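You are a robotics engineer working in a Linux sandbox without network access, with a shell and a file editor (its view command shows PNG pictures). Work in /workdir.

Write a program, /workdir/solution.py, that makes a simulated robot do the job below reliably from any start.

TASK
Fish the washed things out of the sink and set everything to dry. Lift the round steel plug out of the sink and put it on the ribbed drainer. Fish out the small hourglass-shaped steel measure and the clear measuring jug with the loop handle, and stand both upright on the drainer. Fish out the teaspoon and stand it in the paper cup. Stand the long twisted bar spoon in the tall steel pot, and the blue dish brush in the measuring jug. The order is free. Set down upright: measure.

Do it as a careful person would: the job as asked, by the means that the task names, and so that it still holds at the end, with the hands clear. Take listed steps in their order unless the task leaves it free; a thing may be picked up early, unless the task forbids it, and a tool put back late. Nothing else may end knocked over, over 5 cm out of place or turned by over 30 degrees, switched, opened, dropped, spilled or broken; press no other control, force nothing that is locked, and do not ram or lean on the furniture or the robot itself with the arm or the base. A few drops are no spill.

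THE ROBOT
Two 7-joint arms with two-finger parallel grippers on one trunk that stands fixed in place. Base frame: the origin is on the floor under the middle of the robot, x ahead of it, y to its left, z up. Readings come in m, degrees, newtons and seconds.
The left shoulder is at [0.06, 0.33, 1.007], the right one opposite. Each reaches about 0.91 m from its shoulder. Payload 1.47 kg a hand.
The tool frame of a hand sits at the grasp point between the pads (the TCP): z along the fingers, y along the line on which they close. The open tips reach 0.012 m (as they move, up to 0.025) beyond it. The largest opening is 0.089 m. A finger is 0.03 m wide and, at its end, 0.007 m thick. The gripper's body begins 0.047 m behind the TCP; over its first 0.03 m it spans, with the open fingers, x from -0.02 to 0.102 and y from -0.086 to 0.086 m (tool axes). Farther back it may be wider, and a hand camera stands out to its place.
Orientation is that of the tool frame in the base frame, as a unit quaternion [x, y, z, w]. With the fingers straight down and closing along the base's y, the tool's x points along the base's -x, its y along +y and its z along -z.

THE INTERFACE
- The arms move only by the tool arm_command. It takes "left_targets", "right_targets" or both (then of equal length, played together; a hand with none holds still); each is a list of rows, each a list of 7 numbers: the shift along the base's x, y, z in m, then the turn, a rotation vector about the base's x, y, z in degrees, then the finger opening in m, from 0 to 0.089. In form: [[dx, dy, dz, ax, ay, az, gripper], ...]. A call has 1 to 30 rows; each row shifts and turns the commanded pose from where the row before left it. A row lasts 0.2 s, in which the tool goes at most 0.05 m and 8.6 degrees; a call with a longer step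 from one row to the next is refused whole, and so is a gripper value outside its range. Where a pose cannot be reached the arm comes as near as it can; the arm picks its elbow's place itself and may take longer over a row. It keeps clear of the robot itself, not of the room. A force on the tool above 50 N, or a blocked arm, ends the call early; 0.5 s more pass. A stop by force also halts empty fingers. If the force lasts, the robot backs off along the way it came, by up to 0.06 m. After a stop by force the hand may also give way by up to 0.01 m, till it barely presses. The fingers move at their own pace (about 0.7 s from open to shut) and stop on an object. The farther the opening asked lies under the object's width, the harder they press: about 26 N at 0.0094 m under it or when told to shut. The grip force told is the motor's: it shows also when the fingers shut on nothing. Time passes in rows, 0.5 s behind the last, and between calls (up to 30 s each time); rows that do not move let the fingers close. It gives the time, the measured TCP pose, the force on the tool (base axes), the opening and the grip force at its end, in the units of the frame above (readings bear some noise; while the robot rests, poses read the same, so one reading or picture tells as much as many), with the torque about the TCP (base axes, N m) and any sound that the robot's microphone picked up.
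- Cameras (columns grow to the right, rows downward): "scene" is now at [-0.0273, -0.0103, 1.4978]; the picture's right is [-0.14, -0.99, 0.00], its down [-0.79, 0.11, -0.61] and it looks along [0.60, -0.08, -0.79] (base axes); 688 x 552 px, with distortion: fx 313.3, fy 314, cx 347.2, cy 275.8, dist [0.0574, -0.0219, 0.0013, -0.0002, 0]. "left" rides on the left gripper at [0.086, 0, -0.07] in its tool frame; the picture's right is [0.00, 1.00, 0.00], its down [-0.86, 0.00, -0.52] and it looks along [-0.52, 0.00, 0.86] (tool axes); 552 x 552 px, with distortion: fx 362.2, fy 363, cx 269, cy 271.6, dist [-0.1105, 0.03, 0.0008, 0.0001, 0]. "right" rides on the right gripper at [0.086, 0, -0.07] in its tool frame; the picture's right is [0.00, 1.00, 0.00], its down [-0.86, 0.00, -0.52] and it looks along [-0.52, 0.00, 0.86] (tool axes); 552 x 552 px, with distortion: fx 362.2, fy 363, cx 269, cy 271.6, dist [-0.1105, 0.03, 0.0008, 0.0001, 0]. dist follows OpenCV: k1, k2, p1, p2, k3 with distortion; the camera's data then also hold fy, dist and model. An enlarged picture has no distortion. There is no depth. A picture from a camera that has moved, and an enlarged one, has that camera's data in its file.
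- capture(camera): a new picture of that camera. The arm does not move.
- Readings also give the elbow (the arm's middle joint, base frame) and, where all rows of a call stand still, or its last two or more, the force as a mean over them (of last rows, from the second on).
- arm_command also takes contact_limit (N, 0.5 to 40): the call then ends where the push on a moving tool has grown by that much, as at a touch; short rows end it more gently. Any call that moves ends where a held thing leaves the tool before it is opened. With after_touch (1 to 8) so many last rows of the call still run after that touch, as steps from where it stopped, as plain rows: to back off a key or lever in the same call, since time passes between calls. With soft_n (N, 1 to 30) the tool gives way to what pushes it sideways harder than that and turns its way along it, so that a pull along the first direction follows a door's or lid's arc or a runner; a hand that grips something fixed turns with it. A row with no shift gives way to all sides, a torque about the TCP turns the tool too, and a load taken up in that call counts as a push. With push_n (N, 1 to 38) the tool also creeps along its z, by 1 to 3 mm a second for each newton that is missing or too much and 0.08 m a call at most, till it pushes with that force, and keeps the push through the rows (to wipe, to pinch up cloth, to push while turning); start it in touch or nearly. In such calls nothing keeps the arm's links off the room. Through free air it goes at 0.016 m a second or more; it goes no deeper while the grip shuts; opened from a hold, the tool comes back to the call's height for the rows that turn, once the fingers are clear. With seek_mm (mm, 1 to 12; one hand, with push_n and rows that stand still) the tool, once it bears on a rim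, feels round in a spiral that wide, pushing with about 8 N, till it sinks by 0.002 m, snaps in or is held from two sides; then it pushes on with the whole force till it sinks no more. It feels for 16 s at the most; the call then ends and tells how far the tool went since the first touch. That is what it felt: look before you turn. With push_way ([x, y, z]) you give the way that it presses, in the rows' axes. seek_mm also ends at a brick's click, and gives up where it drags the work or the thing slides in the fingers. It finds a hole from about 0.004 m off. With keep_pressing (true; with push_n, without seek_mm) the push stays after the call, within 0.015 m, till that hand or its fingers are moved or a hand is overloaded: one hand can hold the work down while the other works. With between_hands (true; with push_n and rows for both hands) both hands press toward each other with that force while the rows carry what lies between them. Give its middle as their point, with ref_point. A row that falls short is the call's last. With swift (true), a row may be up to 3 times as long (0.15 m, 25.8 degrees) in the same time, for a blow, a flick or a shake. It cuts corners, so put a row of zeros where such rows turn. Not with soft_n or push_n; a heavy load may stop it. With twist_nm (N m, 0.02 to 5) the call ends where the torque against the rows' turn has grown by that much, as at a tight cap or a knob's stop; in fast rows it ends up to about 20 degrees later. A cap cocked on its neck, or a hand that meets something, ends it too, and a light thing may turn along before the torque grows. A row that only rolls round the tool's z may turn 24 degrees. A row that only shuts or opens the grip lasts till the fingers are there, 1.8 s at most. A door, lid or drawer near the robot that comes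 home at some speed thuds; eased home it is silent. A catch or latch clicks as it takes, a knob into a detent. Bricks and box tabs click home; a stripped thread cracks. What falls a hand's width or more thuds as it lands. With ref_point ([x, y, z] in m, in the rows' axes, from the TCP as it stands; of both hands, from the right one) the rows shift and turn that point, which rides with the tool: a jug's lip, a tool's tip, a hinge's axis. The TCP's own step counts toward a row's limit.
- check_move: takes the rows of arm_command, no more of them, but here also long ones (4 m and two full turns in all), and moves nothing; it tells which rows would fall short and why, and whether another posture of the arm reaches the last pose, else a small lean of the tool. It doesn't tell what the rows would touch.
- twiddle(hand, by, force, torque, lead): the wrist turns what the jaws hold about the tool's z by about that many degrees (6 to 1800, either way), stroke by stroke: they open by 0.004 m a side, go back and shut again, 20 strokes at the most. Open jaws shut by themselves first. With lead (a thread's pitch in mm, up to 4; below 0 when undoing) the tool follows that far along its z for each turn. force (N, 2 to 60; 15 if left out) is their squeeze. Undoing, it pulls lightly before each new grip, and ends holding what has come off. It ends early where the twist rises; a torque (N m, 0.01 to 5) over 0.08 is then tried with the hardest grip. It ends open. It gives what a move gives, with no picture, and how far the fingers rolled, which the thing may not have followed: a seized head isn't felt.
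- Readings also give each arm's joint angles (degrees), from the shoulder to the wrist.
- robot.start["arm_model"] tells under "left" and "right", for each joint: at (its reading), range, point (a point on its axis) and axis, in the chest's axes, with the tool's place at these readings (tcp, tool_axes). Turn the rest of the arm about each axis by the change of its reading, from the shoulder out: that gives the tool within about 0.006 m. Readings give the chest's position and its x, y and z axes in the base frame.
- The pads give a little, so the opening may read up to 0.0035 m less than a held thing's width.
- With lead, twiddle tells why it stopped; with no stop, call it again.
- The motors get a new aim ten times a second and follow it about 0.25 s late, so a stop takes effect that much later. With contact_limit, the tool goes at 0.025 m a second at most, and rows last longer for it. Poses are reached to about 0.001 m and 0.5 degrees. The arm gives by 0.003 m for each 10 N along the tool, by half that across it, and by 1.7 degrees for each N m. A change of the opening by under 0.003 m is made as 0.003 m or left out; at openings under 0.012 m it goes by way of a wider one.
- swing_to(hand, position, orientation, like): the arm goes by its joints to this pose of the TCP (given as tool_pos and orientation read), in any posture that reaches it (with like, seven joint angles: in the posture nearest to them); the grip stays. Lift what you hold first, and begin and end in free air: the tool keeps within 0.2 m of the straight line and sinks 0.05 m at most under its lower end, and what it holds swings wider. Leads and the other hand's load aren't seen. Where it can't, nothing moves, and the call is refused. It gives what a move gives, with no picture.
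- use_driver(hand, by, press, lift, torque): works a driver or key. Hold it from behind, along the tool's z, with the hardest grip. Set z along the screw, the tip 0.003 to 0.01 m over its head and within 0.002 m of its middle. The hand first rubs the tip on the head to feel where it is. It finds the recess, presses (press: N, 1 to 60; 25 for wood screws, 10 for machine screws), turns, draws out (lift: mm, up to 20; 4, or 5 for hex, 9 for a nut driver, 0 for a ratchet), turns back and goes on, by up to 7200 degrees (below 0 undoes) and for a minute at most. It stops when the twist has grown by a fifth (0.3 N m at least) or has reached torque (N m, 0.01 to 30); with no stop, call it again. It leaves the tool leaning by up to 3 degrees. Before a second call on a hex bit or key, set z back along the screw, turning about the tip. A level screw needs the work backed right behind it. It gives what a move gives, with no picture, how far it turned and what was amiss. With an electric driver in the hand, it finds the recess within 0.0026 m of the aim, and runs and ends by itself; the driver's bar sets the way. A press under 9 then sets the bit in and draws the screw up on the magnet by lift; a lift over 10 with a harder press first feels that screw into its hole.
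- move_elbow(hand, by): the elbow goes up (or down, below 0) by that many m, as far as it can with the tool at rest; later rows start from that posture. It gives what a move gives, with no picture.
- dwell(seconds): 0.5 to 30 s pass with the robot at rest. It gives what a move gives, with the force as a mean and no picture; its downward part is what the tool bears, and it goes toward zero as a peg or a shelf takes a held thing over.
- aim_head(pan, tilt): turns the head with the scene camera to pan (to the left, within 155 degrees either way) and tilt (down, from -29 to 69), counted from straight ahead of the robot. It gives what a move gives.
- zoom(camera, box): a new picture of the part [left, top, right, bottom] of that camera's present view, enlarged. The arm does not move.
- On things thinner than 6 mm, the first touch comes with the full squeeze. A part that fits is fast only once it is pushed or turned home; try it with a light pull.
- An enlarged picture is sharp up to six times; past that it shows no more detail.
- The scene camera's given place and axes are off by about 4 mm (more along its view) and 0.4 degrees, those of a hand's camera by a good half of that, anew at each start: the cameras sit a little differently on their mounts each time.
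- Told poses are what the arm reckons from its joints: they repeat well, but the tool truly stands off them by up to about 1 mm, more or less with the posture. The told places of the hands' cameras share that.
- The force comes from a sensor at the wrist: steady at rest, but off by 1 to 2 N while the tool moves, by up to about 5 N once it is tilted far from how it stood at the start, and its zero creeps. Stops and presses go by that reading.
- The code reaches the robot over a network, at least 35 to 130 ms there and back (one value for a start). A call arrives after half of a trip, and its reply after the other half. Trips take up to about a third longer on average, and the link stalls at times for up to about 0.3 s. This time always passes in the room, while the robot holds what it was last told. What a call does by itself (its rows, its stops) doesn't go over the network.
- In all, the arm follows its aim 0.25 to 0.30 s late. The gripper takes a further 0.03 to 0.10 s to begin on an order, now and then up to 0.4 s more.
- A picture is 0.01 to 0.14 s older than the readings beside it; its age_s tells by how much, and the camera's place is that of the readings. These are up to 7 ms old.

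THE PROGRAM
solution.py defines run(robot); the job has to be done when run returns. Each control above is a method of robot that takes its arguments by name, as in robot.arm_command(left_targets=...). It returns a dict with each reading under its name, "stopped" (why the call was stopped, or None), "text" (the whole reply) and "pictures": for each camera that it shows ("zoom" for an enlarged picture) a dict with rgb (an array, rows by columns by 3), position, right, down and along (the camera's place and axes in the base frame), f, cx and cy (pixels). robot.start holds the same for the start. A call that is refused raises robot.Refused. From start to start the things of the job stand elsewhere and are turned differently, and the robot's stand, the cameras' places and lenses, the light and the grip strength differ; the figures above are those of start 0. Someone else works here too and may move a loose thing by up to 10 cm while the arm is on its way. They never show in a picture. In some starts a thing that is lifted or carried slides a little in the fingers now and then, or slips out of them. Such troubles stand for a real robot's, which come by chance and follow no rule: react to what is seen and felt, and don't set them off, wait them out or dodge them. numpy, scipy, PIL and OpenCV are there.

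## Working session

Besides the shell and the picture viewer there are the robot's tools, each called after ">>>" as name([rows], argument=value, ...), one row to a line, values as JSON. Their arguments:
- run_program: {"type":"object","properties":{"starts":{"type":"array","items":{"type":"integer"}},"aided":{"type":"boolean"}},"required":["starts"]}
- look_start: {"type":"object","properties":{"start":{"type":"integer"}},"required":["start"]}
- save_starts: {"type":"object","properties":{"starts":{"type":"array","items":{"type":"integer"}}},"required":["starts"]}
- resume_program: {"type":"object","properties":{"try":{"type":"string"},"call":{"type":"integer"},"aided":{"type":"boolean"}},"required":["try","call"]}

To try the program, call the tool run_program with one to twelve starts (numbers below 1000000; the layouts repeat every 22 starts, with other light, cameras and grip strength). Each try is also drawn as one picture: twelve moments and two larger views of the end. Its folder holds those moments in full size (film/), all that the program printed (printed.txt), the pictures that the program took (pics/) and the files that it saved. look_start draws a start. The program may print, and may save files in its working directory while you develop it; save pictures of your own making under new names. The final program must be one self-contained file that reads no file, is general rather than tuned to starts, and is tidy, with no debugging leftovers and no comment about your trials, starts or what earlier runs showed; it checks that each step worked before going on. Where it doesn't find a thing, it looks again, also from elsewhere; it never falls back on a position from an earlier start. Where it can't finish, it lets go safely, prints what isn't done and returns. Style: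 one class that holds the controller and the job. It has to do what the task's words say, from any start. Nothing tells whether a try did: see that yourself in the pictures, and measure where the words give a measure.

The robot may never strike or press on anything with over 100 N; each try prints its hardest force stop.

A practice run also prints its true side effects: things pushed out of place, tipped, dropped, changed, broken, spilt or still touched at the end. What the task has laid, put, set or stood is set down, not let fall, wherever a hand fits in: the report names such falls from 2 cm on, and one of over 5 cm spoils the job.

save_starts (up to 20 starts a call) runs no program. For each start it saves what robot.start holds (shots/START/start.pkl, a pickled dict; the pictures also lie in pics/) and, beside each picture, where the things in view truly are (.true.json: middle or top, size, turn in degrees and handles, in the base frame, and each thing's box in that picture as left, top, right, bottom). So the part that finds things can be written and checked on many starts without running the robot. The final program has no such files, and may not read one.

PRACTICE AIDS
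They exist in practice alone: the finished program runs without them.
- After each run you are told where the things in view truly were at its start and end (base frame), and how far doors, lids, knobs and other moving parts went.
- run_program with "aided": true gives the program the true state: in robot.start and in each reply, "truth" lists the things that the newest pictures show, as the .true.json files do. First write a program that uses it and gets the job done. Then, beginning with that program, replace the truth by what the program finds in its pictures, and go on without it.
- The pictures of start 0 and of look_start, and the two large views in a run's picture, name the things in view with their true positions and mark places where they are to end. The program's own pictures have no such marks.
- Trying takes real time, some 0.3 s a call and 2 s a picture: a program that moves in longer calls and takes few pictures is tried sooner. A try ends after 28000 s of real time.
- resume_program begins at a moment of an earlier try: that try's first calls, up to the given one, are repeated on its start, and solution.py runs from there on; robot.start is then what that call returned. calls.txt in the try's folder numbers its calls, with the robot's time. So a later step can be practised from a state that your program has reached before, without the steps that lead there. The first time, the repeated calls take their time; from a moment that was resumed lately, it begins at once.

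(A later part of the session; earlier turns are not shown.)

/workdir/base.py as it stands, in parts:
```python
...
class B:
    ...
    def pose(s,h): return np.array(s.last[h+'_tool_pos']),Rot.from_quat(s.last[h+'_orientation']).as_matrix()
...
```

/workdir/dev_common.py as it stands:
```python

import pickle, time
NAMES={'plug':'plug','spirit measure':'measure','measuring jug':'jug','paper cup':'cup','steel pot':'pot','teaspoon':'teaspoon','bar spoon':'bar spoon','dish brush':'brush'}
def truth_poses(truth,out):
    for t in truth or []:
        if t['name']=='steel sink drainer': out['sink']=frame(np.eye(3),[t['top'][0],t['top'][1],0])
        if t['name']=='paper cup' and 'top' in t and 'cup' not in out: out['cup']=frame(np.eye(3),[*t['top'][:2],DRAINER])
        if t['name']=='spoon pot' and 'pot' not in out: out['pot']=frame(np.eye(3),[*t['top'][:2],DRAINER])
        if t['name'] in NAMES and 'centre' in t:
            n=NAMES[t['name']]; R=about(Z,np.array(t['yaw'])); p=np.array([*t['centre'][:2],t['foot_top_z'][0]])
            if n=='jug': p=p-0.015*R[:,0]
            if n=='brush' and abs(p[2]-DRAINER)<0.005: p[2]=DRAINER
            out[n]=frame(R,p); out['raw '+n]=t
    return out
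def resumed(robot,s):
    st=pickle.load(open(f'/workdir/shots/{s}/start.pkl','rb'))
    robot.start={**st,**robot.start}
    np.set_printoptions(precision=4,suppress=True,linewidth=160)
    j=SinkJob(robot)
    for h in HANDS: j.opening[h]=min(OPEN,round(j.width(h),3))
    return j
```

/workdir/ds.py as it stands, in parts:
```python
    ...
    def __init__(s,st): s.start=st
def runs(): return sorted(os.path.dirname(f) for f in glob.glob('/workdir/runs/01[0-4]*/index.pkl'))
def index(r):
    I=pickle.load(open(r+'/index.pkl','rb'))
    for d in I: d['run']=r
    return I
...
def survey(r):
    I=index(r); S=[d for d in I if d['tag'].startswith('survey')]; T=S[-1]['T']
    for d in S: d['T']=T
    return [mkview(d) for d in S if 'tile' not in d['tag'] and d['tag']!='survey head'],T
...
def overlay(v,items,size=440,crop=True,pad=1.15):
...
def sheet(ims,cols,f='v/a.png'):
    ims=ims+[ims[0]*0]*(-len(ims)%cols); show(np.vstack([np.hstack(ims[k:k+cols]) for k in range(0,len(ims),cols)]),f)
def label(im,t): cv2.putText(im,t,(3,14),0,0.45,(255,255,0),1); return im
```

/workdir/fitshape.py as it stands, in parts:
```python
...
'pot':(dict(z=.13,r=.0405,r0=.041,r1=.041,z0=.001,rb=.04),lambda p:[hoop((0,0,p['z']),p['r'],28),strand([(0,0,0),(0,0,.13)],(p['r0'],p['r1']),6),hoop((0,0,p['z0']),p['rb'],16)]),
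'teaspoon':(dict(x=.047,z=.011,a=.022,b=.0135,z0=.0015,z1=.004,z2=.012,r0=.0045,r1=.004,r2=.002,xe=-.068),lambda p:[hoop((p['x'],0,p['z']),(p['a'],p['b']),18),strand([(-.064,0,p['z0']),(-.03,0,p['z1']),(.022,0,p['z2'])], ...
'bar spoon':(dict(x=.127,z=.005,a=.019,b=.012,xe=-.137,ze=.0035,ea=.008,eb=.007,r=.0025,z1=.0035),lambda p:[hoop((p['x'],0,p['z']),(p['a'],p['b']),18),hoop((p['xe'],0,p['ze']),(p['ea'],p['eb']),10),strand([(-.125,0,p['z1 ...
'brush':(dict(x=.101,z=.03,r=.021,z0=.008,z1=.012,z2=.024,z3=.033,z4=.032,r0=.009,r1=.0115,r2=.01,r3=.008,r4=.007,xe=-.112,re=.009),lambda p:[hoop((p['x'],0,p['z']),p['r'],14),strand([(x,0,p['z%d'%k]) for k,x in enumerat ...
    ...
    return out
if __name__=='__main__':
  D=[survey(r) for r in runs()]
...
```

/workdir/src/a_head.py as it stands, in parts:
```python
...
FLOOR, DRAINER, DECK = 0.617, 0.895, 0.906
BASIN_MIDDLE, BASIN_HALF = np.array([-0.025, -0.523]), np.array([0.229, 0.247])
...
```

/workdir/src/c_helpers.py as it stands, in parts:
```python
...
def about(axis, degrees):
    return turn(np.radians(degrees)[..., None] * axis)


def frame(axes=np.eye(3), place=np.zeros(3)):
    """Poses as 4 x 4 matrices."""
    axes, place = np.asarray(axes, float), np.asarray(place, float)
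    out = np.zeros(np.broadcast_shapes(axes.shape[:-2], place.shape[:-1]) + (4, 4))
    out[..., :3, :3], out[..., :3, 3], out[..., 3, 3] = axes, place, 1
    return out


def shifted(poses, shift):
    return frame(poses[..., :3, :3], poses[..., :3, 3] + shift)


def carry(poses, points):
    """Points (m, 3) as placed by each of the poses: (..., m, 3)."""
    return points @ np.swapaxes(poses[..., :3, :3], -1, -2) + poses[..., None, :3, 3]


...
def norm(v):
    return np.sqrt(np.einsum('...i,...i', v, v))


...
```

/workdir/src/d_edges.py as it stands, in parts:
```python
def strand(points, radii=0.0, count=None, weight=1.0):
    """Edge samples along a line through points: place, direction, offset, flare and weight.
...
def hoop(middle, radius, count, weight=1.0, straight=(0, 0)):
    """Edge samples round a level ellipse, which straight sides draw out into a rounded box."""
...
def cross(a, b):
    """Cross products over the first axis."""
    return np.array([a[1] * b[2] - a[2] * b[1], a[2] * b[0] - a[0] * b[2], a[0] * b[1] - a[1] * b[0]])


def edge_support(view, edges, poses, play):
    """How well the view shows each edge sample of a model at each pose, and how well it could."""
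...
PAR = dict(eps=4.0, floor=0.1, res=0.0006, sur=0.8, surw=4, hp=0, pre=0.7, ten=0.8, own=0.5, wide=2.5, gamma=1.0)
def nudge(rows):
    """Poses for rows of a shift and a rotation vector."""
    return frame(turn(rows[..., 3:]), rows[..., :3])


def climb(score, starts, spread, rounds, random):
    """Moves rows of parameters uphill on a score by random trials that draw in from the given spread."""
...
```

```bash
cd /workdir; cat > src/d_models.py <<'E'


def jug_rim():
    angle = np.radians(np.arange(0, 361, 5))
    radius = 0.0595 + 0.0115 * np.exp(-((angle - np.pi) / 0.3) ** 2)
    return np.column_stack([radius * np.cos(angle), radius * np.sin(angle), 0 * angle + 0.146])


def upright(heights, radii, count, weight=1.0):
    return strand([(0, 0, z) for z in heights], radii, count, weight)


# The edges that each thing shows, part by part.
EDGES = {
    'sink': [[strand([(x, -0.195, 0.892), (x, 0.205, 0.892)], 0, 6) for x in np.linspace(-0.2166, 0.186, 10)],
             [hoop((-0.001, -0.0005, 0.895), 0.0295, 60, straight=(0.2275, 0.203))],
             [hoop((-0.028, -0.52, 0.8995), 0.052, 60, straight=(0.188, 0.205))],
             [hoop((-0.023, -0.521, 0.6195), 0.038, 60, straight=(0.186, 0.204)), hoop((0.0055, -0.523, 0.616), 0.046, 20)]],
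    'plug': [[hoop((0, 0, 0.005), 0.0335, 24), hoop((0, 0, 0.0085), 0.027, 18)], [hoop((0, 0, 0.019), 0.01, 12)]],
    'measure': [[hoop((0, 0, 0.0885), 0.0208, 20)],
                [hoop((0, 0, 0.001), 0.019, 12), upright((0, 0.036, 0.0885), (0.019, 0.009, 0.0208), 7)]],
    'jug': [[strand(jug_rim(), 0, 36)], [hoop((0, 0, 0.002), 0.0495, 20), upright((0, 0.146), (0.0495, 0.0595), 6)],
            [strand([(0.059, 0, 0.136), (0.09, 0, 0.13), (0.094, 0, 0.11), (0.092, 0, 0.035)], 0.0095, 10)]],
    'cup': [[hoop((0, 0, 0.113), 0.045, 28)], [upright((0, 0.105), (0.03, 0.0425), 6), hoop((0, 0, 0.002), 0.03, 12)]],
    'pot': [[hoop((0, 0, 0.1305), 0.041, 28)], [upright((0, 0.13), (0.04, 0.041), 6), hoop((0, 0, 0), 0.04, 12)]],
    'teaspoon': [[hoop((0.047, 0, 0.0105), (0.0225, 0.014), 18)],
                 [strand([(-0.066, 0, 0.0025), (-0.03, 0, 0.005), (0.005, 0, 0.012), (0.022, 0, 0.013)],
                         (0.0045, 0.004, 0.002, 0.0015), 10)]],
    'bar spoon': [[hoop((0.124, 0, 0.0075), (0.019, 0.0125), 18)], [hoop((-0.136, 0, 0.005), (0.0085, 0.0075), 10)],
                  [strand([(-0.125, 0, 0.003), (0.105, 0, 0.003)], 0.003, 14)]],
    'brush': [[hoop((0.097, 0, 0.034), 0.0195, 14)],
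              [strand([(-0.11, 0, 0.008), (-0.06, 0, 0.012), (-0.015, 0, 0.02), (0.03, 0, 0.033), (0.075, 0, 0.035)],
                      (0.011, 0.0115, 0.01, 0.006, 0.0085), 16), hoop((-0.115, 0, 0.008), 0.01, 10)[3:7]]],
}


def model(name):
    """A thing's edge samples, and a table that gives the means over its parts."""
    parts = [np.vstack(part) for part in EDGES[name]]
    return np.vstack(parts), np.repeat(np.diag([1 / len(part) for part in parts]), [len(part) for part in parts], 0)


MODELS = {name: model(name) for name in EDGES}


def agreement(parts):
    """One figure for the support of all parts, which a missing part pulls down."""
    return (np.sqrt(np.maximum(parts, 0) + PAR['soft']).mean(-1) ** 2 - PAR['soft'])


def likeness(views, name, poses, play):
    """How well the views show a thing at each of the poses."""
    edges, parts = MODELS[name]
    found, seen = np.sum([edge_support(view, edges, poses.reshape(-1, 4, 4), play) for view in views], 0) @ parts
    return agreement(found / (seen + PAR['doubt'])).reshape(poses.shape[:-2])


def scan(views, name, attitudes, middle, half, step, count):
    """The likeliest poses for a thing in one of the attitudes, anywhere on a level field round a pose."""
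    xs, ys = (np.arange(-h, h, step) for h in half)
    probes = np.array([(x, 0, 0, *way, 0, 0, 0, 1) for way in ((1, 0), (0.7071, 0.7071)) for x in xs])
    edges, parts = MODELS[name]
    pad, layers, best = int(norm(edges[:, :3]).max() / step) + 20, {}, []

    def layer(height):
        if height not in layers:
            rows = middle @ frame(place=ys[:, None] * Y + height * Z)
            found, seen = np.sum([edge_support(view, probes, rows, step) for view in views], 0)
            layers[height] = np.pad((found / (seen + 0.5)).reshape(len(ys), 2, -1).swapaxes(0, 1), ((0, 0), (pad, pad), (pad, pad)))
        return layers[height]

    for attitude in attitudes:
        ways = edges[:, 3:6] @ attitude[:3, :3].T
        places = carry(attitude, edges[:, :3]) + np.cross(ways, Z) * edges[:, 6:7]
        flat = np.abs(ways[:, 2]) < 0.6
        maps = np.zeros((parts.shape[1], len(ys), len(xs)), np.float32)
        for (x, y, z), (a, b, _), share in zip(places[flat], ways[flat], parts[flat] / parts[flat].sum(0)):
            column, row = pad + round(x / step), pad + round(y / step)
            window = layer(round(z / 0.008) * 0.008)[:, row:row + len(ys), column:column + len(xs)]
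            maps[share.argmax()] += np.float32(share.max() * (a * a - b * b)) * window[0] + np.float32(share.max() * 2 * a * b) * window[1]
        best.append(agreement(np.moveaxis(maps, 0, -1)))
    value, choice = np.max(best, 0), np.argmax(best, 0)
    row, column = np.nonzero(value == cv2.dilate(value, np.ones((5, 5))))
    top = np.argsort(-value[row, column])[:count]
    row, column = row[top], column[top]
    return middle @ frame(place=np.column_stack([xs[column], ys[row], 0 * row])) @ attitudes[choice[row, column]]


PAR.update(soft=0.02, doubt=0.4)
E
cat > per.py <<'E'
from ds import *
CAMS=('scene','left','right'); SIG=np.array([0.002]*3+[0.003]*3)
rng=np.random.default_rng(0)
REG=dict(plug='basin',measure='basin',jug='basin',teaspoon='basin',cup='drainer',pot='drainer',brush='drainer'); REG['bar spoon']='drainer'
def region(v): return 'basin' if 'basin' in v.d['tag'] else 'drainer'
def calibrate(V,sink):
    E=MODELS['sink'][0]; Es=[E[(E[:,2]<0.8)==(region(v)=='basin')] for v in V]; x=np.zeros((1,21))
    def unpack(t):
        s=np.zeros((len(t),6)); s[:,[0,1,5]]=t[:,:3]*(0.004,0.004,0.002)
        return sink@nudge(s),{c:nudge(t[:,3+6*k:9+6*k]*SIG*(1.7 if c=='scene' else 1)) for k,c in enumerate(CAMS)}
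    for play,sp in ((0.005,0.8),(0.0025,0.4),(0.001,0.25)):
        def score(t):
            S,C=unpack(t[0]); tot=-0.5*(t[0,:,2:]**2).sum(1)
            for v,e in zip(V,Es): v.pose=v.told; tot=tot+edge_support(v,e,v.told@np.linalg.inv(v.told@C[v.camera])@S,play)[0].sum(1)
            return tot[None]
        x=climb(score,x,sp,14,rng)
    S,C=unpack(x)
    for v in V: v.pose=v.told@C[v.camera][0]
    return S[0],{c:C[c][0] for c in C},x[0]
SPAN=dict(plug=0,measure=0,cup=0,pot=0,jug=0.08,teaspoon=0.065,brush=0.11); SPAN['bar spoon']=0.14
def refine(V,n,P,plays=(0.003,0.0012)):
    basis=np.zeros((3,6)); basis[0,0]=basis[1,1]=1; basis[2,5]=1/SPAN[n] if SPAN[n] else 0
    x=np.zeros((len(P),3))
    for play in plays: x=climb(lambda t:likeness(V,n,P[:,None]@nudge(t@basis),play),x,play*0.9,4,rng)
    P=P@nudge(x@basis); return P,likeness(V,n,P,plays[-1])
def search(V,n,S,level,step=0.003,count=25):
    att=frame(about(Z,np.arange(0,360,np.degrees(1.5*step/SPAN[n]) if SPAN[n] else 360)))
    mid=S@frame(place=(*BASIN_MIDDLE,FLOOR) if level=='basin' else (0,0,DRAINER))
    return scan(V,n,att,mid,(0.28,0.28),step,count)
def err(n,P,T):
    return norm((P-T)[...,:2,3])+norm((P-T)[...,:3,0])*SPAN[n]
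def load():
    f='per_cal.pkl'; C=pickle.load(open(f,'rb')) if os.path.exists(f) else {}; D=[]
    for r in runs():
        V,T=survey(r)
        if r not in C:
            t=time.time(); C[r]=calibrate(V,shifted(T['sink'],np.array([0.004,-0.004,0]))); print(r[-12:],np.round((C[r][0]-T['sink'])[:2,3]*1000,1),'%.2f'%np.degrees(C[r][0][1,0]),np.round(C[r][2][3:],1),'%.1fs'%(time.time()-t))
        for v in V: v.pose=v.told@C[r][1][v.camera]; v.fields={}
        D.append((r,V,T,C[r][0]))
    pickle.dump(C,open(f,'wb')); return D
if __name__=='__main__':
    D=load(); out={}
    print(' '*8,''.join(f'{n:22s}' for n in REG))
    for r,V,T,S in D:
        row=''; t=time.time()
        for n,reg in REG.items():
            W=[v for v in V if region(v)==reg]; C=search(W,n,S,reg); rank=np.flatnonzero(err(n,C,T[n])<0.015)
            P,s=refine(W,n,C); e=err(n,P,T[n]); ok=e<0.008; false=np.where(e>0.012,s,-1)
            out[r,n]=P,s,e
            row+=f"{rank[0] if len(rank) else -1:2d} {s[ok].max() if ok.any() else 0:.2f}/{false.max():.2f}{'!' if not ok[s.argmax()] else ' '}{e[s.argmax()]*1000:5.1f}    "
        for v in V: v.fields={}
        print(f"{r.split('start')[-1]:>3s} {time.time()-t:3.0f}s",row,flush=True)
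    pickle.dump(out,open('cands.pkl','wb'))
E
rm -f per_cal.pkl; python per.py
```

```text
s/010_start2 [-0.3 -0.8] 0.04 [-0.8 -0.3  1.1 -0.8  0.3 -0.3  0.3  1.   0.3 -1.   0.1 -0.  -0.  -0.1 -2.   0.2 -0.2 -0.3] 0.6s
/011_start11 [-1.7  0.6] 0.06 [-0.8 -0.4 -0.3  0.3 -1.6  0.3  1.   0.5  0.6 -0.2  1.  -0.2  0.6 -0.2 -0.2  0.2  0.5  0.4] 0.6s
/011_start13 [-0.8  0.3] 0.08 [-0.9 -0.6  1.  -0.4 -1.   0.1  1.1  0.1 -0.9 -0.1  0.7  0.7 -0.5  0.5 -1.6 -0.4 -0.5 -0.1] 0.6s
/011_start18 [-0.3  0.9] 0.06 [-0.3 -0.9  1.1 -0.4  0.2  1.2 -0.6  0.7  0.5 -0.6 -0.5 -0.3  1.1 -0.3  0.1  0.2  0.6  0.6] 0.5s
s/011_start3 [-0.2  0.5] 0.02 [ 0.4 -0.8  0.2 -0.3  1.3 -0.2 -0.7  0.1 -0.2  0.1 -0.9 -0.  -0.7 -0.5  1.3  0.5 -0.9  0.4] 0.6s
s/011_start7 [0.6 1. ] 0.01 [-0.5  0.   0.  -0.6 -0.2 -0.3 -0.3  0.   0.9 -0.1 -0.2  0.2 -0.7  0.2 -1.9 -0.3 -0.3 -0.1] 0.6s
s/011_start8 [1.  2.6] 0.06 [-0.9 -0.3  0.2 -0.2 -0.5 -0.2  0.4  0.1  1.3 -0.3 -0.1 -0.5  0.5  1.7 -0.7 -1.4  0.2 -0.3] 0.6s
s/014_start0 [ 0.7 -0.5] 0.04 [ 0.6 -1.2  0.7  0.4  1.3 -0.3  0.1 -0.4  0.6 -0.3 -0.1  0.1  0.4  0.7 -0.5 -0.4  0.2  0.1] 0.7s
s/014_start1 [-1.1  1.1] 0.01 [-0.8 -0.9 -0.6  0.2 -0.3  0.7  0.4  0.7 -0.  -0.8 -0.   0.6  0.1  0.2 -1.6  0.4  0.1 -0.3] 0.6s
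/014_start10 [-1.4 -0.3] -0.00 [ 0.3 -0.3  0.9 -0.9  0.5  0.2  0.4  0.9  2.2 -1.4  0.3  0.1 -0.8  0.1  0.9  0.1 -0.3  0.3] 0.6s
/014_start12 [0.1 1. ] -0.08 [ 0.5  0.  -0.5  0.2  0.4 -0.7  0.8 -0.1 -1.8  0.1  0.7 -0.1 -0.4 -0.3 -0.4  0.4 -0.7  0.2] 0.7s
/014_start14 [0.2 0.3] 0.02 [-0.1 -1.2  0.6 -0.5  0.5  0.2  1.3  0.1 -0.2 -0.2  1.4 -0.7 -0.5  0.5 -1.7 -0.4  0.1  0.3] 0.7s
/014_start15 [-0.8  0.2] 0.02 [ 0.4 -0.4  0.  -0.6  1.1  0.   1.2  0.6  1.3 -1.   0.9 -0.1  1.2 -0.7 -0.3  0.6  0.8  0.3] 0.7s
/014_start16 [-0.7 -1.3] 0.02 [ 0.2 -0.6  0.3 -0.2  0.7 -1.2  0.1 -1.   0.6  0.7 -0.2 -0.2 -0.   1.2 -0.3 -0.6 -0.4  0.6] 0.7s
/014_start17 [-2.   0.5] -0.04 [-0.7 -1.1  0.3  1.3  0.2 -0.1  0.7  1.2  0.1 -1.   0.6  0.2  0.1 -0.6  0.8  0.6 -0.   0.1] 0.7s
s/014_start4 [-1.4  1.1] 0.02 [-0.1 -0.4  0.1  0.2  0.5  0.2  0.9  1.1  0.9 -1.3  0.4  0.1 -0.5  0.2 -1.   0.2 -0.6 -0. ] 0.7s
s/014_start5 [-0.4 -0.1] 0.01 [ 0.1 -1.  -0.3  1.5  0.2 -1.3  0.1 -1.3  0.3  0.8 -0.1  0.4 -0.4  0.5 -1.  -0.1 -0.5  0.6] 0.7s
s/014_start6 [1.3 0.6] -0.03 [-0.3 -1.  -0.1  0.6  0.6 -0.6 -0.8  1.2 -0.5 -1.7 -0.7  0.6  0.6  0.9 -2.  -0.7 -0.1  0. ] 0.7s
s/014_start9 [ 0.3 -1. ] -0.06 [-0.1 -0.5 -0.3  0.2 -0.9  0.1 -1.   0.1 -3.4  0.3 -1.  -0.7 -0.4 -0.3  0.2  0.  -0.5 -0. ] 0.7s
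         plug                  measure               jug                   teaspoon              cup                   pot                   brush                 bar spoon             
  2   2s  0 0.39/0.15   1.1     0 0.64/0.14   1.0     0 0.40/0.08   2.1     0 0.50/0.34   0.6     0 0.56/0.18   1.2     0 0.57/0.15   1.4     0 0.41/0.29   1.4     0 0.46/0.28   1.3    
 11   2s  0 0.36/0.18   0.6     0 0.58/0.11   1.7     0 0.36/0.09   1.1     0 0.52/0.30   0.7     0 0.45/0.12   1.7     0 0.51/0.12   1.6     0 0.42/0.22   3.4     0 0.37/0.25   1.1    
 13   2s  0 0.39/0.21   0.3     0 0.59/0.14   0.2     0 0.41/0.09   1.7     0 0.41/0.36   2.1     0 0.51/0.12   1.4     0 0.54/0.11   1.4     0 0.51/0.23   2.2     0 0.36/0.27   1.2    
 18   2s  0 0.41/0.17   0.9     0 0.66/0.12   0.8     0 0.42/0.10   2.0     2 0.40/0.33   1.2     0 0.43/0.13   0.8     0 0.51/0.11   0.4     0 0.48/0.33   1.8     0 0.40/0.28   1.4    
  3   2s  0 0.41/0.18   1.1     0 0.64/0.12   1.1     0 0.36/0.13   3.6     0 0.47/0.30   1.5     0 0.52/0.13   0.7     0 0.55/0.12   0.2     0 0.49/0.25   0.6     1 0.36/0.29   0.9    
  7   2s  0 0.41/0.15   1.1     0 0.49/0.15   1.1     0 0.39/0.09   1.9     0 0.41/0.31   3.0     0 0.50/0.15   0.7     0 0.48/0.14   0.7     0 0.48/0.35   2.1     0 0.41/0.30   1.5    
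  8   2s  0 0.41/0.20   2.7     0 0.60/0.17   2.3     0 0.36/0.08   2.8     0 0.54/0.32   2.5     0 0.53/0.14   2.2     0 0.51/0.13   2.2     0 0.46/0.27   3.2     0 0.44/0.28   2.4    
  0   2s  0 0.37/0.19   1.2     0 0.61/0.13   1.2     0 0.40/0.08   2.5     0 0.51/0.30   2.0     0 0.42/0.13   0.8     0 0.55/0.14   0.7     0 0.48/0.30   1.3     0 0.37/0.26   1.0    
  1   2s  0 0.39/0.20   1.0     0 0.57/0.12   1.1     0 0.44/0.09   1.5     0 0.50/0.28   0.9     0 0.54/0.12   1.0     0 0.48/0.17   1.1     0 0.38/0.25   1.6     0 0.35/0.27   1.8    
 10   2s  0 0.41/0.14   0.8     0 0.58/0.12   0.5     0 0.39/0.08   1.7     0 0.63/0.26   1.6     0 0.42/0.13   1.3     0 0.49/0.14   2.0     0 0.55/0.27   2.6     0 0.36/0.24   3.6    
 12   2s  0 0.35/0.14   0.9     0 0.59/0.11   1.5     0 0.35/0.09   2.1     0 0.41/0.26   1.4     0 0.49/0.13   0.7     0 0.50/0.14   0.3     0 0.46/0.27   1.4     3 0.33/0.26   2.3    
 14   2s  0 0.43/0.20   1.2     0 0.64/0.15   0.9     0 0.47/0.09   1.3     0 0.53/0.27   1.6     0 0.52/0.12   0.2     0 0.49/0.14   0.5     0 0.45/0.25   1.5     0 0.35/0.25   0.6    
 15   2s  0 0.39/0.16   0.4     0 0.63/0.14   0.6     0 0.41/0.09   3.1     0 0.62/0.28   1.0     0 0.52/0.11   0.9     0 0.43/0.15   1.2     0 0.46/0.26   2.7     0 0.35/0.23   1.5    
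 16   2s  0 0.39/0.19   0.8     0 0.59/0.16   1.0     0 0.29/0.09   0.6     0 0.52/0.26   1.9     0 0.55/0.12   2.0     0 0.49/0.13   2.0     0 0.45/0.32   6.5    -1 0.00/0.24!448.7    
 17   2s  0 0.33/0.18   2.1     0 0.54/0.13   1.4     0 0.32/0.08   2.3     0 0.46/0.26   3.0     0 0.51/0.11   1.9     0 0.52/0.10   2.6     0 0.55/0.28   3.1     0 0.35/0.27   3.2    
  4   2s  0 0.42/0.17   1.3     0 0.57/0.14   0.7     0 0.37/0.09   2.1     0 0.53/0.29   1.3     0 0.40/0.11   2.6     0 0.47/0.13   2.0     0 0.49/0.32   2.6     0 0.33/0.23   2.5    
  5   2s  0 0.36/0.15   0.3     0 0.60/0.15   0.5     0 0.40/0.09   1.4     0 0.58/0.25   1.4     0 0.48/0.11   0.4     0 0.53/0.18   1.5     0 0.50/0.31   1.7     0 0.38/0.24   0.2    
  6   2s  0 0.37/0.19   1.1     0 0.49/0.15   1.0     0 0.35/0.07   1.2     0 0.68/0.33   2.0     0 0.43/0.11   0.6     0 0.51/0.15   1.0     0 0.47/0.28   1.3     0 0.40/0.25   2.3    
  9   2s  0 0.38/0.17   1.2     0 0.61/0.13   1.0     0 0.40/0.09   1.6     0 0.52/0.31   0.6     0 0.51/0.11   0.6     0 0.47/0.12   0.9     0 0.52/0.28   3.6     0 0.40/0.29   1.5    
```

```bash
cd /workdir; cat > t6.py <<'E'
from per import *
D=load(); out=pickle.load(open('cands.pkl','rb')); ims=[]
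for n in ('teaspoon','brush','bar spoon'):
    L=[]
    for r,V,T,S in D:
        P,s,e=out[r,n]; f=np.where(e>0.012,s,-1); L.append((f.max()-(s[e<0.008].max() if (e<0.008).any() else 0),r,V,T,P[f.argmax()]))
    for m,r,V,T,P in sorted(L,key=lambda x:-x[0])[:5]:
        v=[v for v in V if region(v)==REG[n] and v.camera!='scene'][-1]
        ims.append(label(overlay(v,[(MODELS[n][0],T[n]),(MODELS[n][0],P)],400),f'{r[-7:]} {m:.2f}'))
sheet(ims,5)
E
python t6.py
```

```text
(no output)
```

View /workdir/v/a.png

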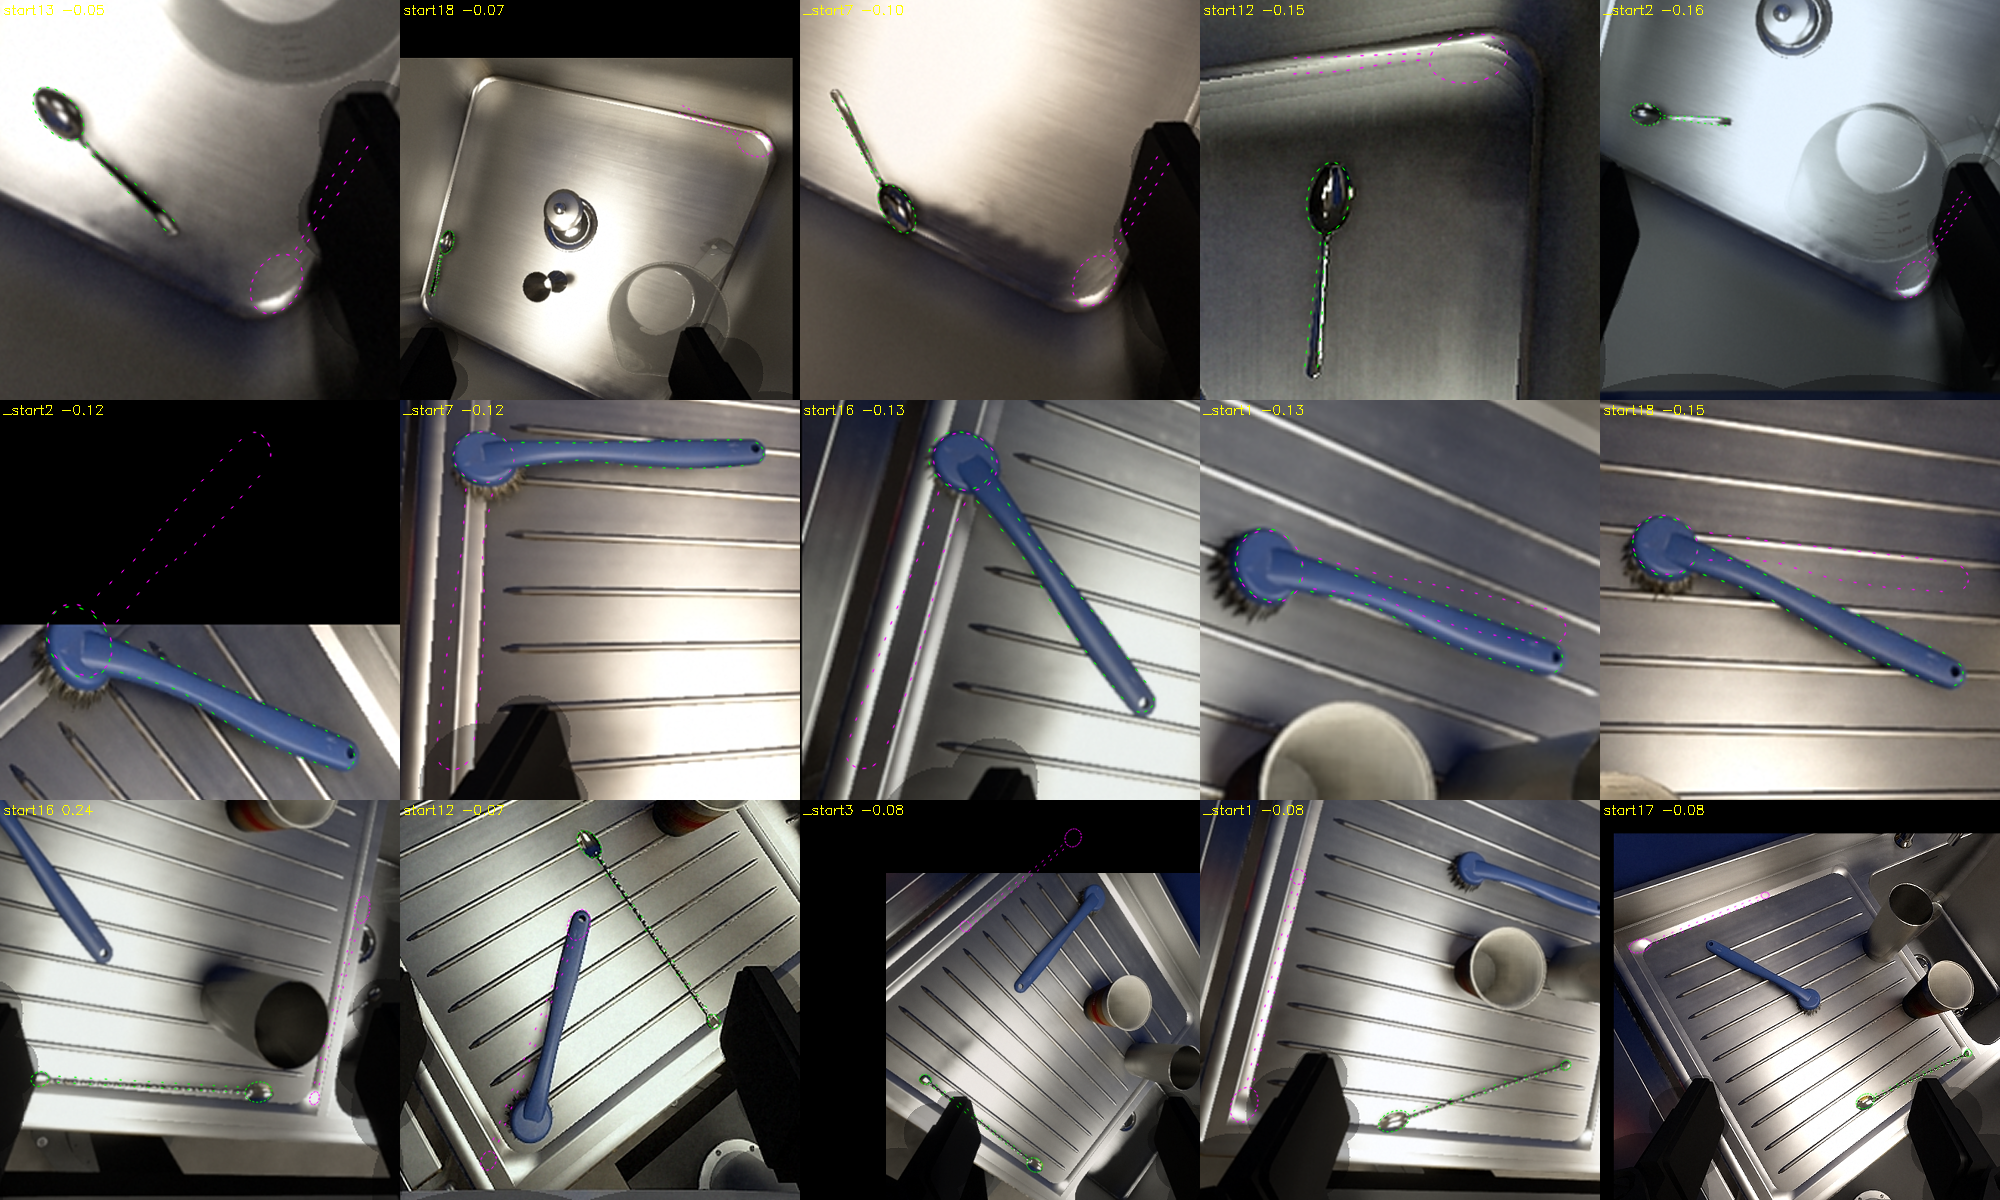

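```bash
cd /workdir; cat > t6.py <<'E'
from per import *
D=load()
for res in (0.0006,):
  for ang in range(0,180,15):
    a=np.radians(ang); E=np.array([(x,0,0.005,np.cos(a),np.sin(a),0,0,0,1) for x in np.linspace(-0.115,0.095,40)]); o=[]
    for r,V,T,S in D:
        W=[v for v in V if region(v)=='drainer']; P=refine(W,'bar spoon',T['bar spoon'][None],(0.0012,))[0]
        f,s=np.sum([edge_support(v,E,P,0.001) for v in W],0); o.append(f.sum()/s.sum())
    print(ang,np.round(o,2),'%.2f'%np.mean(o))
ims=[]
for r in ('010_start2','011_start7','011_start3','011_start8'):
    d=[d for d in index('/workdir/runs/'+r) if d['tag']=='pre bar spoon zoom'][0]; ims.append(pic(d)['rgb'])
sheet(ims,4)
E
python t6.py
```

```text
0 [ 0.08 -0.03  0.2   0.49  0.02  0.13  0.32  0.03  0.2   0.45  0.49  0.09 -0.05 -0.19  0.11  0.37  0.15  0.13  0.42] 0.18
15 [ 0.09 -0.01  0.19  0.47  0.02  0.13  0.24  0.01  0.2   0.44  0.39  0.09 -0.04 -0.16  0.07  0.34  0.13  0.13  0.4 ] 0.16
30 [ 0.05 -0.    0.16  0.34  0.01  0.09  0.08  0.    0.16  0.3   0.18  0.05 -0.02 -0.08  0.    0.22  0.08  0.1   0.27] 0.10
45 [-0.01 -0.    0.08  0.11 -0.01  0.03 -0.1  -0.01  0.08  0.08 -0.09  0.01  0.    0.   -0.07  0.03  0.01  0.03  0.06] 0.01
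60 [-0.05 -0.01 -0.02 -0.14 -0.03 -0.05 -0.25 -0.02 -0.01 -0.15 -0.32 -0.04  0.02  0.08 -0.12 -0.17 -0.07 -0.04 -0.16] -0.08
75 [-0.08  0.01 -0.12 -0.36 -0.03 -0.11 -0.34 -0.02 -0.11 -0.34 -0.46 -0.08  0.03  0.14 -0.15 -0.3  -0.13 -0.11 -0.33] -0.15
90 [-0.09 -0.01 -0.19 -0.48 -0.03 -0.14 -0.36 -0.03 -0.19 -0.44 -0.46 -0.1   0.03  0.17 -0.13 -0.36 -0.17 -0.16 -0.41] -0.19
105 [-0.1  -0.01 -0.22 -0.46 -0.04 -0.15 -0.29 -0.03 -0.21 -0.41 -0.37 -0.13  0.02  0.12 -0.08 -0.31 -0.17 -0.18 -0.4 ] -0.18
120 [-0.09 -0.03 -0.17 -0.31 -0.03 -0.12 -0.16 -0.02 -0.18 -0.28 -0.17 -0.11 -0.01  0.06 -0.02 -0.18 -0.14 -0.15 -0.3 ] -0.13
135 [-0.05 -0.05 -0.1  -0.08 -0.04 -0.06  0.01  0.   -0.09 -0.07  0.07 -0.06 -0.02 -0.03  0.04 -0.01 -0.06 -0.09 -0.1 ] -0.04
150 [ 0.01 -0.04  0.01  0.17 -0.02  0.01  0.18  0.03  0.01  0.17  0.28 -0.   -0.04 -0.12  0.09  0.16  0.03 -0.01  0.12] 0.05
165 [ 0.06 -0.05  0.12  0.38  0.01  0.08  0.28  0.02  0.11  0.36  0.44  0.05 -0.04 -0.18  0.12  0.3   0.11  0.08  0.31] 0.13Traceback (most recent call last):
  File "/workdir/t6.py", line 12, in <module>
    d=[d for d in index('/workdir/runs/'+r) if d['tag']=='pre bar spoon zoom'][0]; ims.append(pic(d)['rgb'])
      ~~~~~~~~~~~~~~~~~~~~~~~~~~~~~~~~~~~~~~~~~~~~~~~~~~~~~~~~~~~~~~~~~~~~~~~~^^^
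IndexError: list index out of range
```

View /workdir/v/a.png

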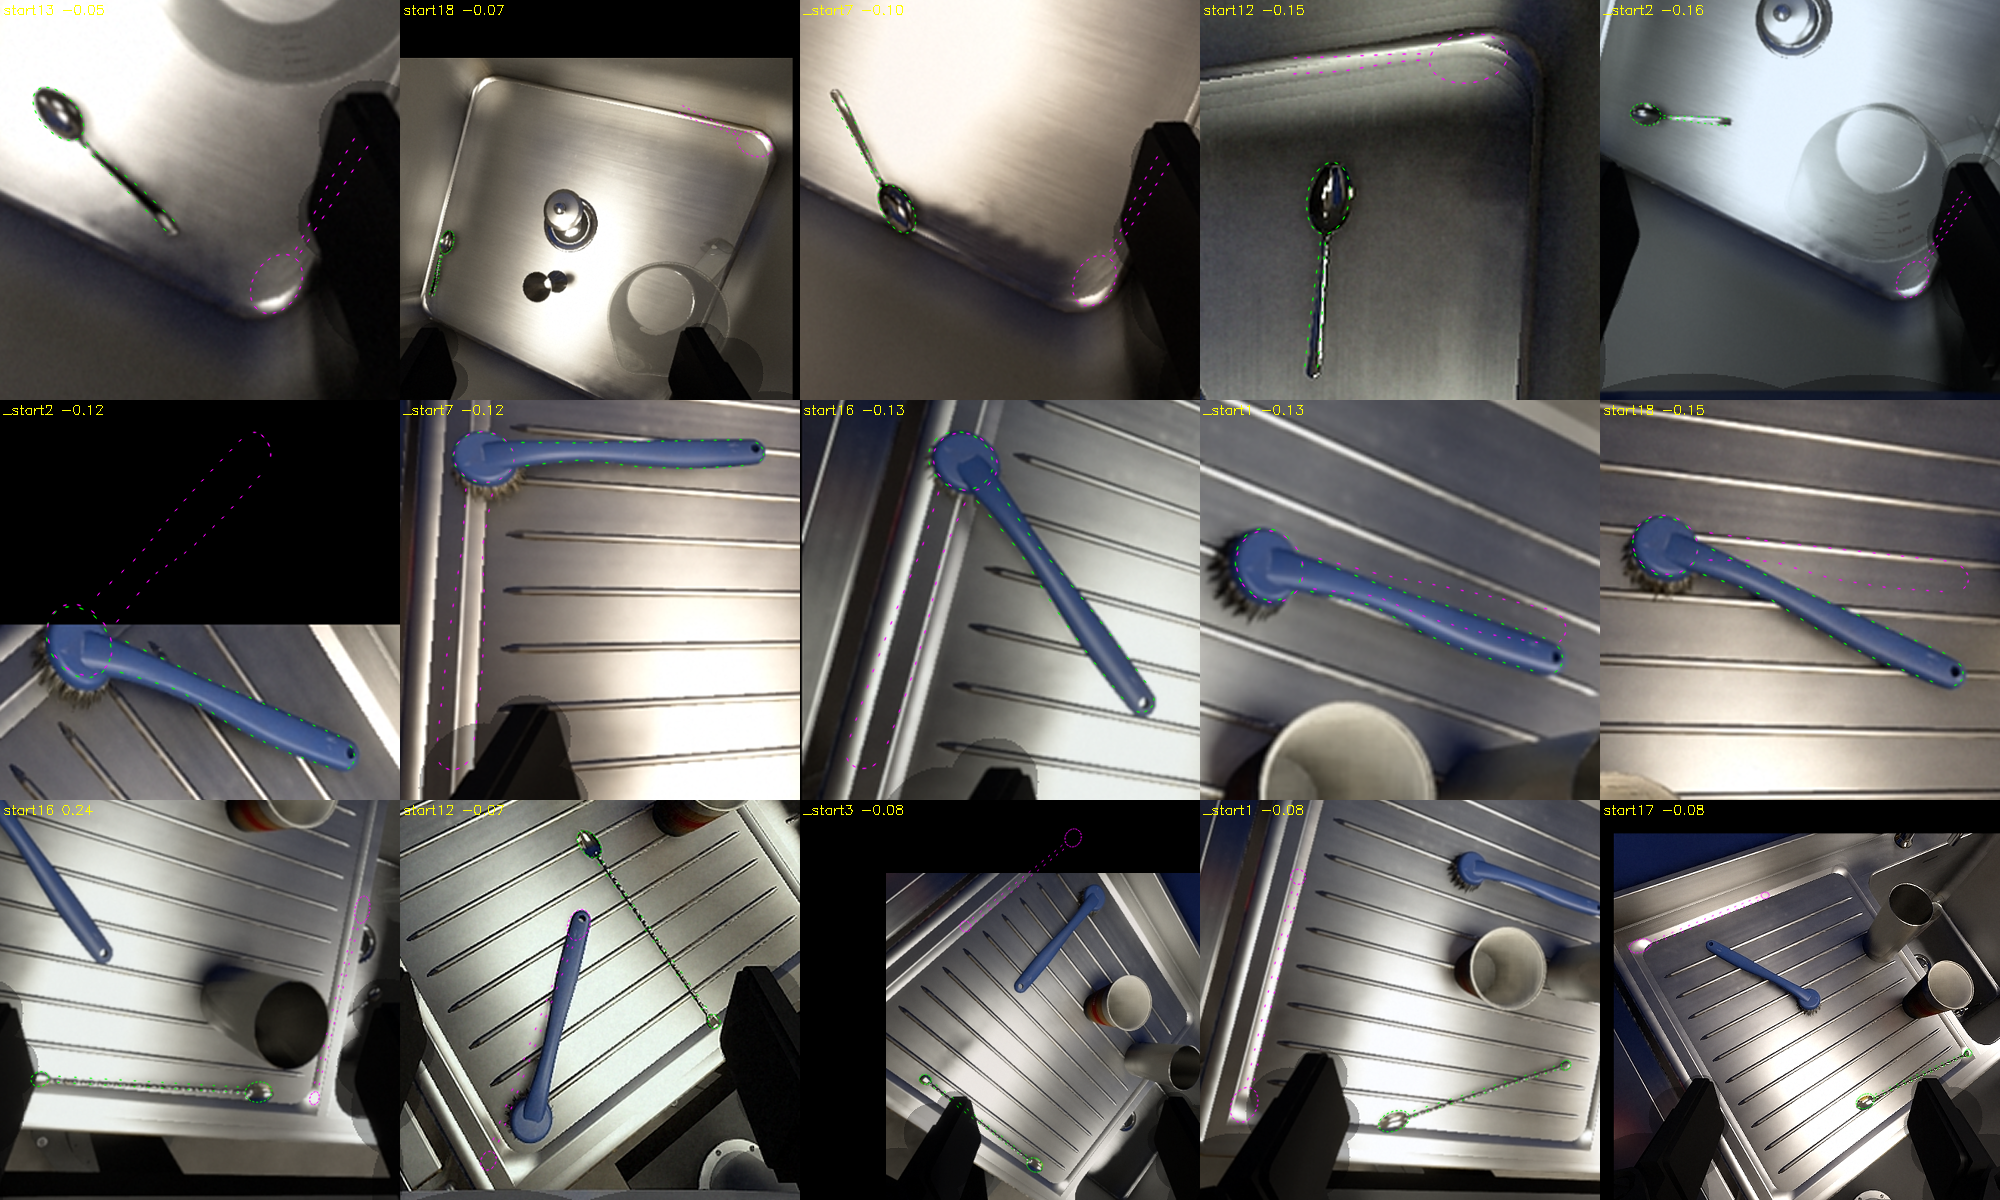

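```bash
cd /workdir; cat > t6.py <<'E'
from per import *
D=load(); ims=[]
def glit(rgb,ten=1.3,eps=8,pre=0.6):
    p=cv2.GaussianBlur(rgb.astype(np.float32),(0,0),pre); gx,gy=cv2.Scharr(p,-1,1,0)/32,cv2.Scharr(p,-1,0,1)/32
    t=cv2.GaussianBlur(np.dstack([(gx*gx-gy*gy).mean(2),(2*gx*gy).mean(2),(gx*gx+gy*gy).mean(2)]),(0,0),ten); e=t[...,2]
    g=e-np.hypot(t[...,0],t[...,1]); return g/(0.4*e+0.6*cv2.GaussianBlur(e,(0,0),3)+eps*np.median(e)+0.1)
for r,V,T,S in D:
    if r.split('start')[-1] in ('16','12','17','3'):
        for v in V:
            if region(v)=='drainer' and (v.camera=='scene' or v.d['tag'].endswith('1')):
                g=glit(v.rgb); ims.append(cv2.resize(np.dstack([g*330]*3),(490,490)))
sheet(ims,4)
E
python t6.py
```

```text
(no output)
```

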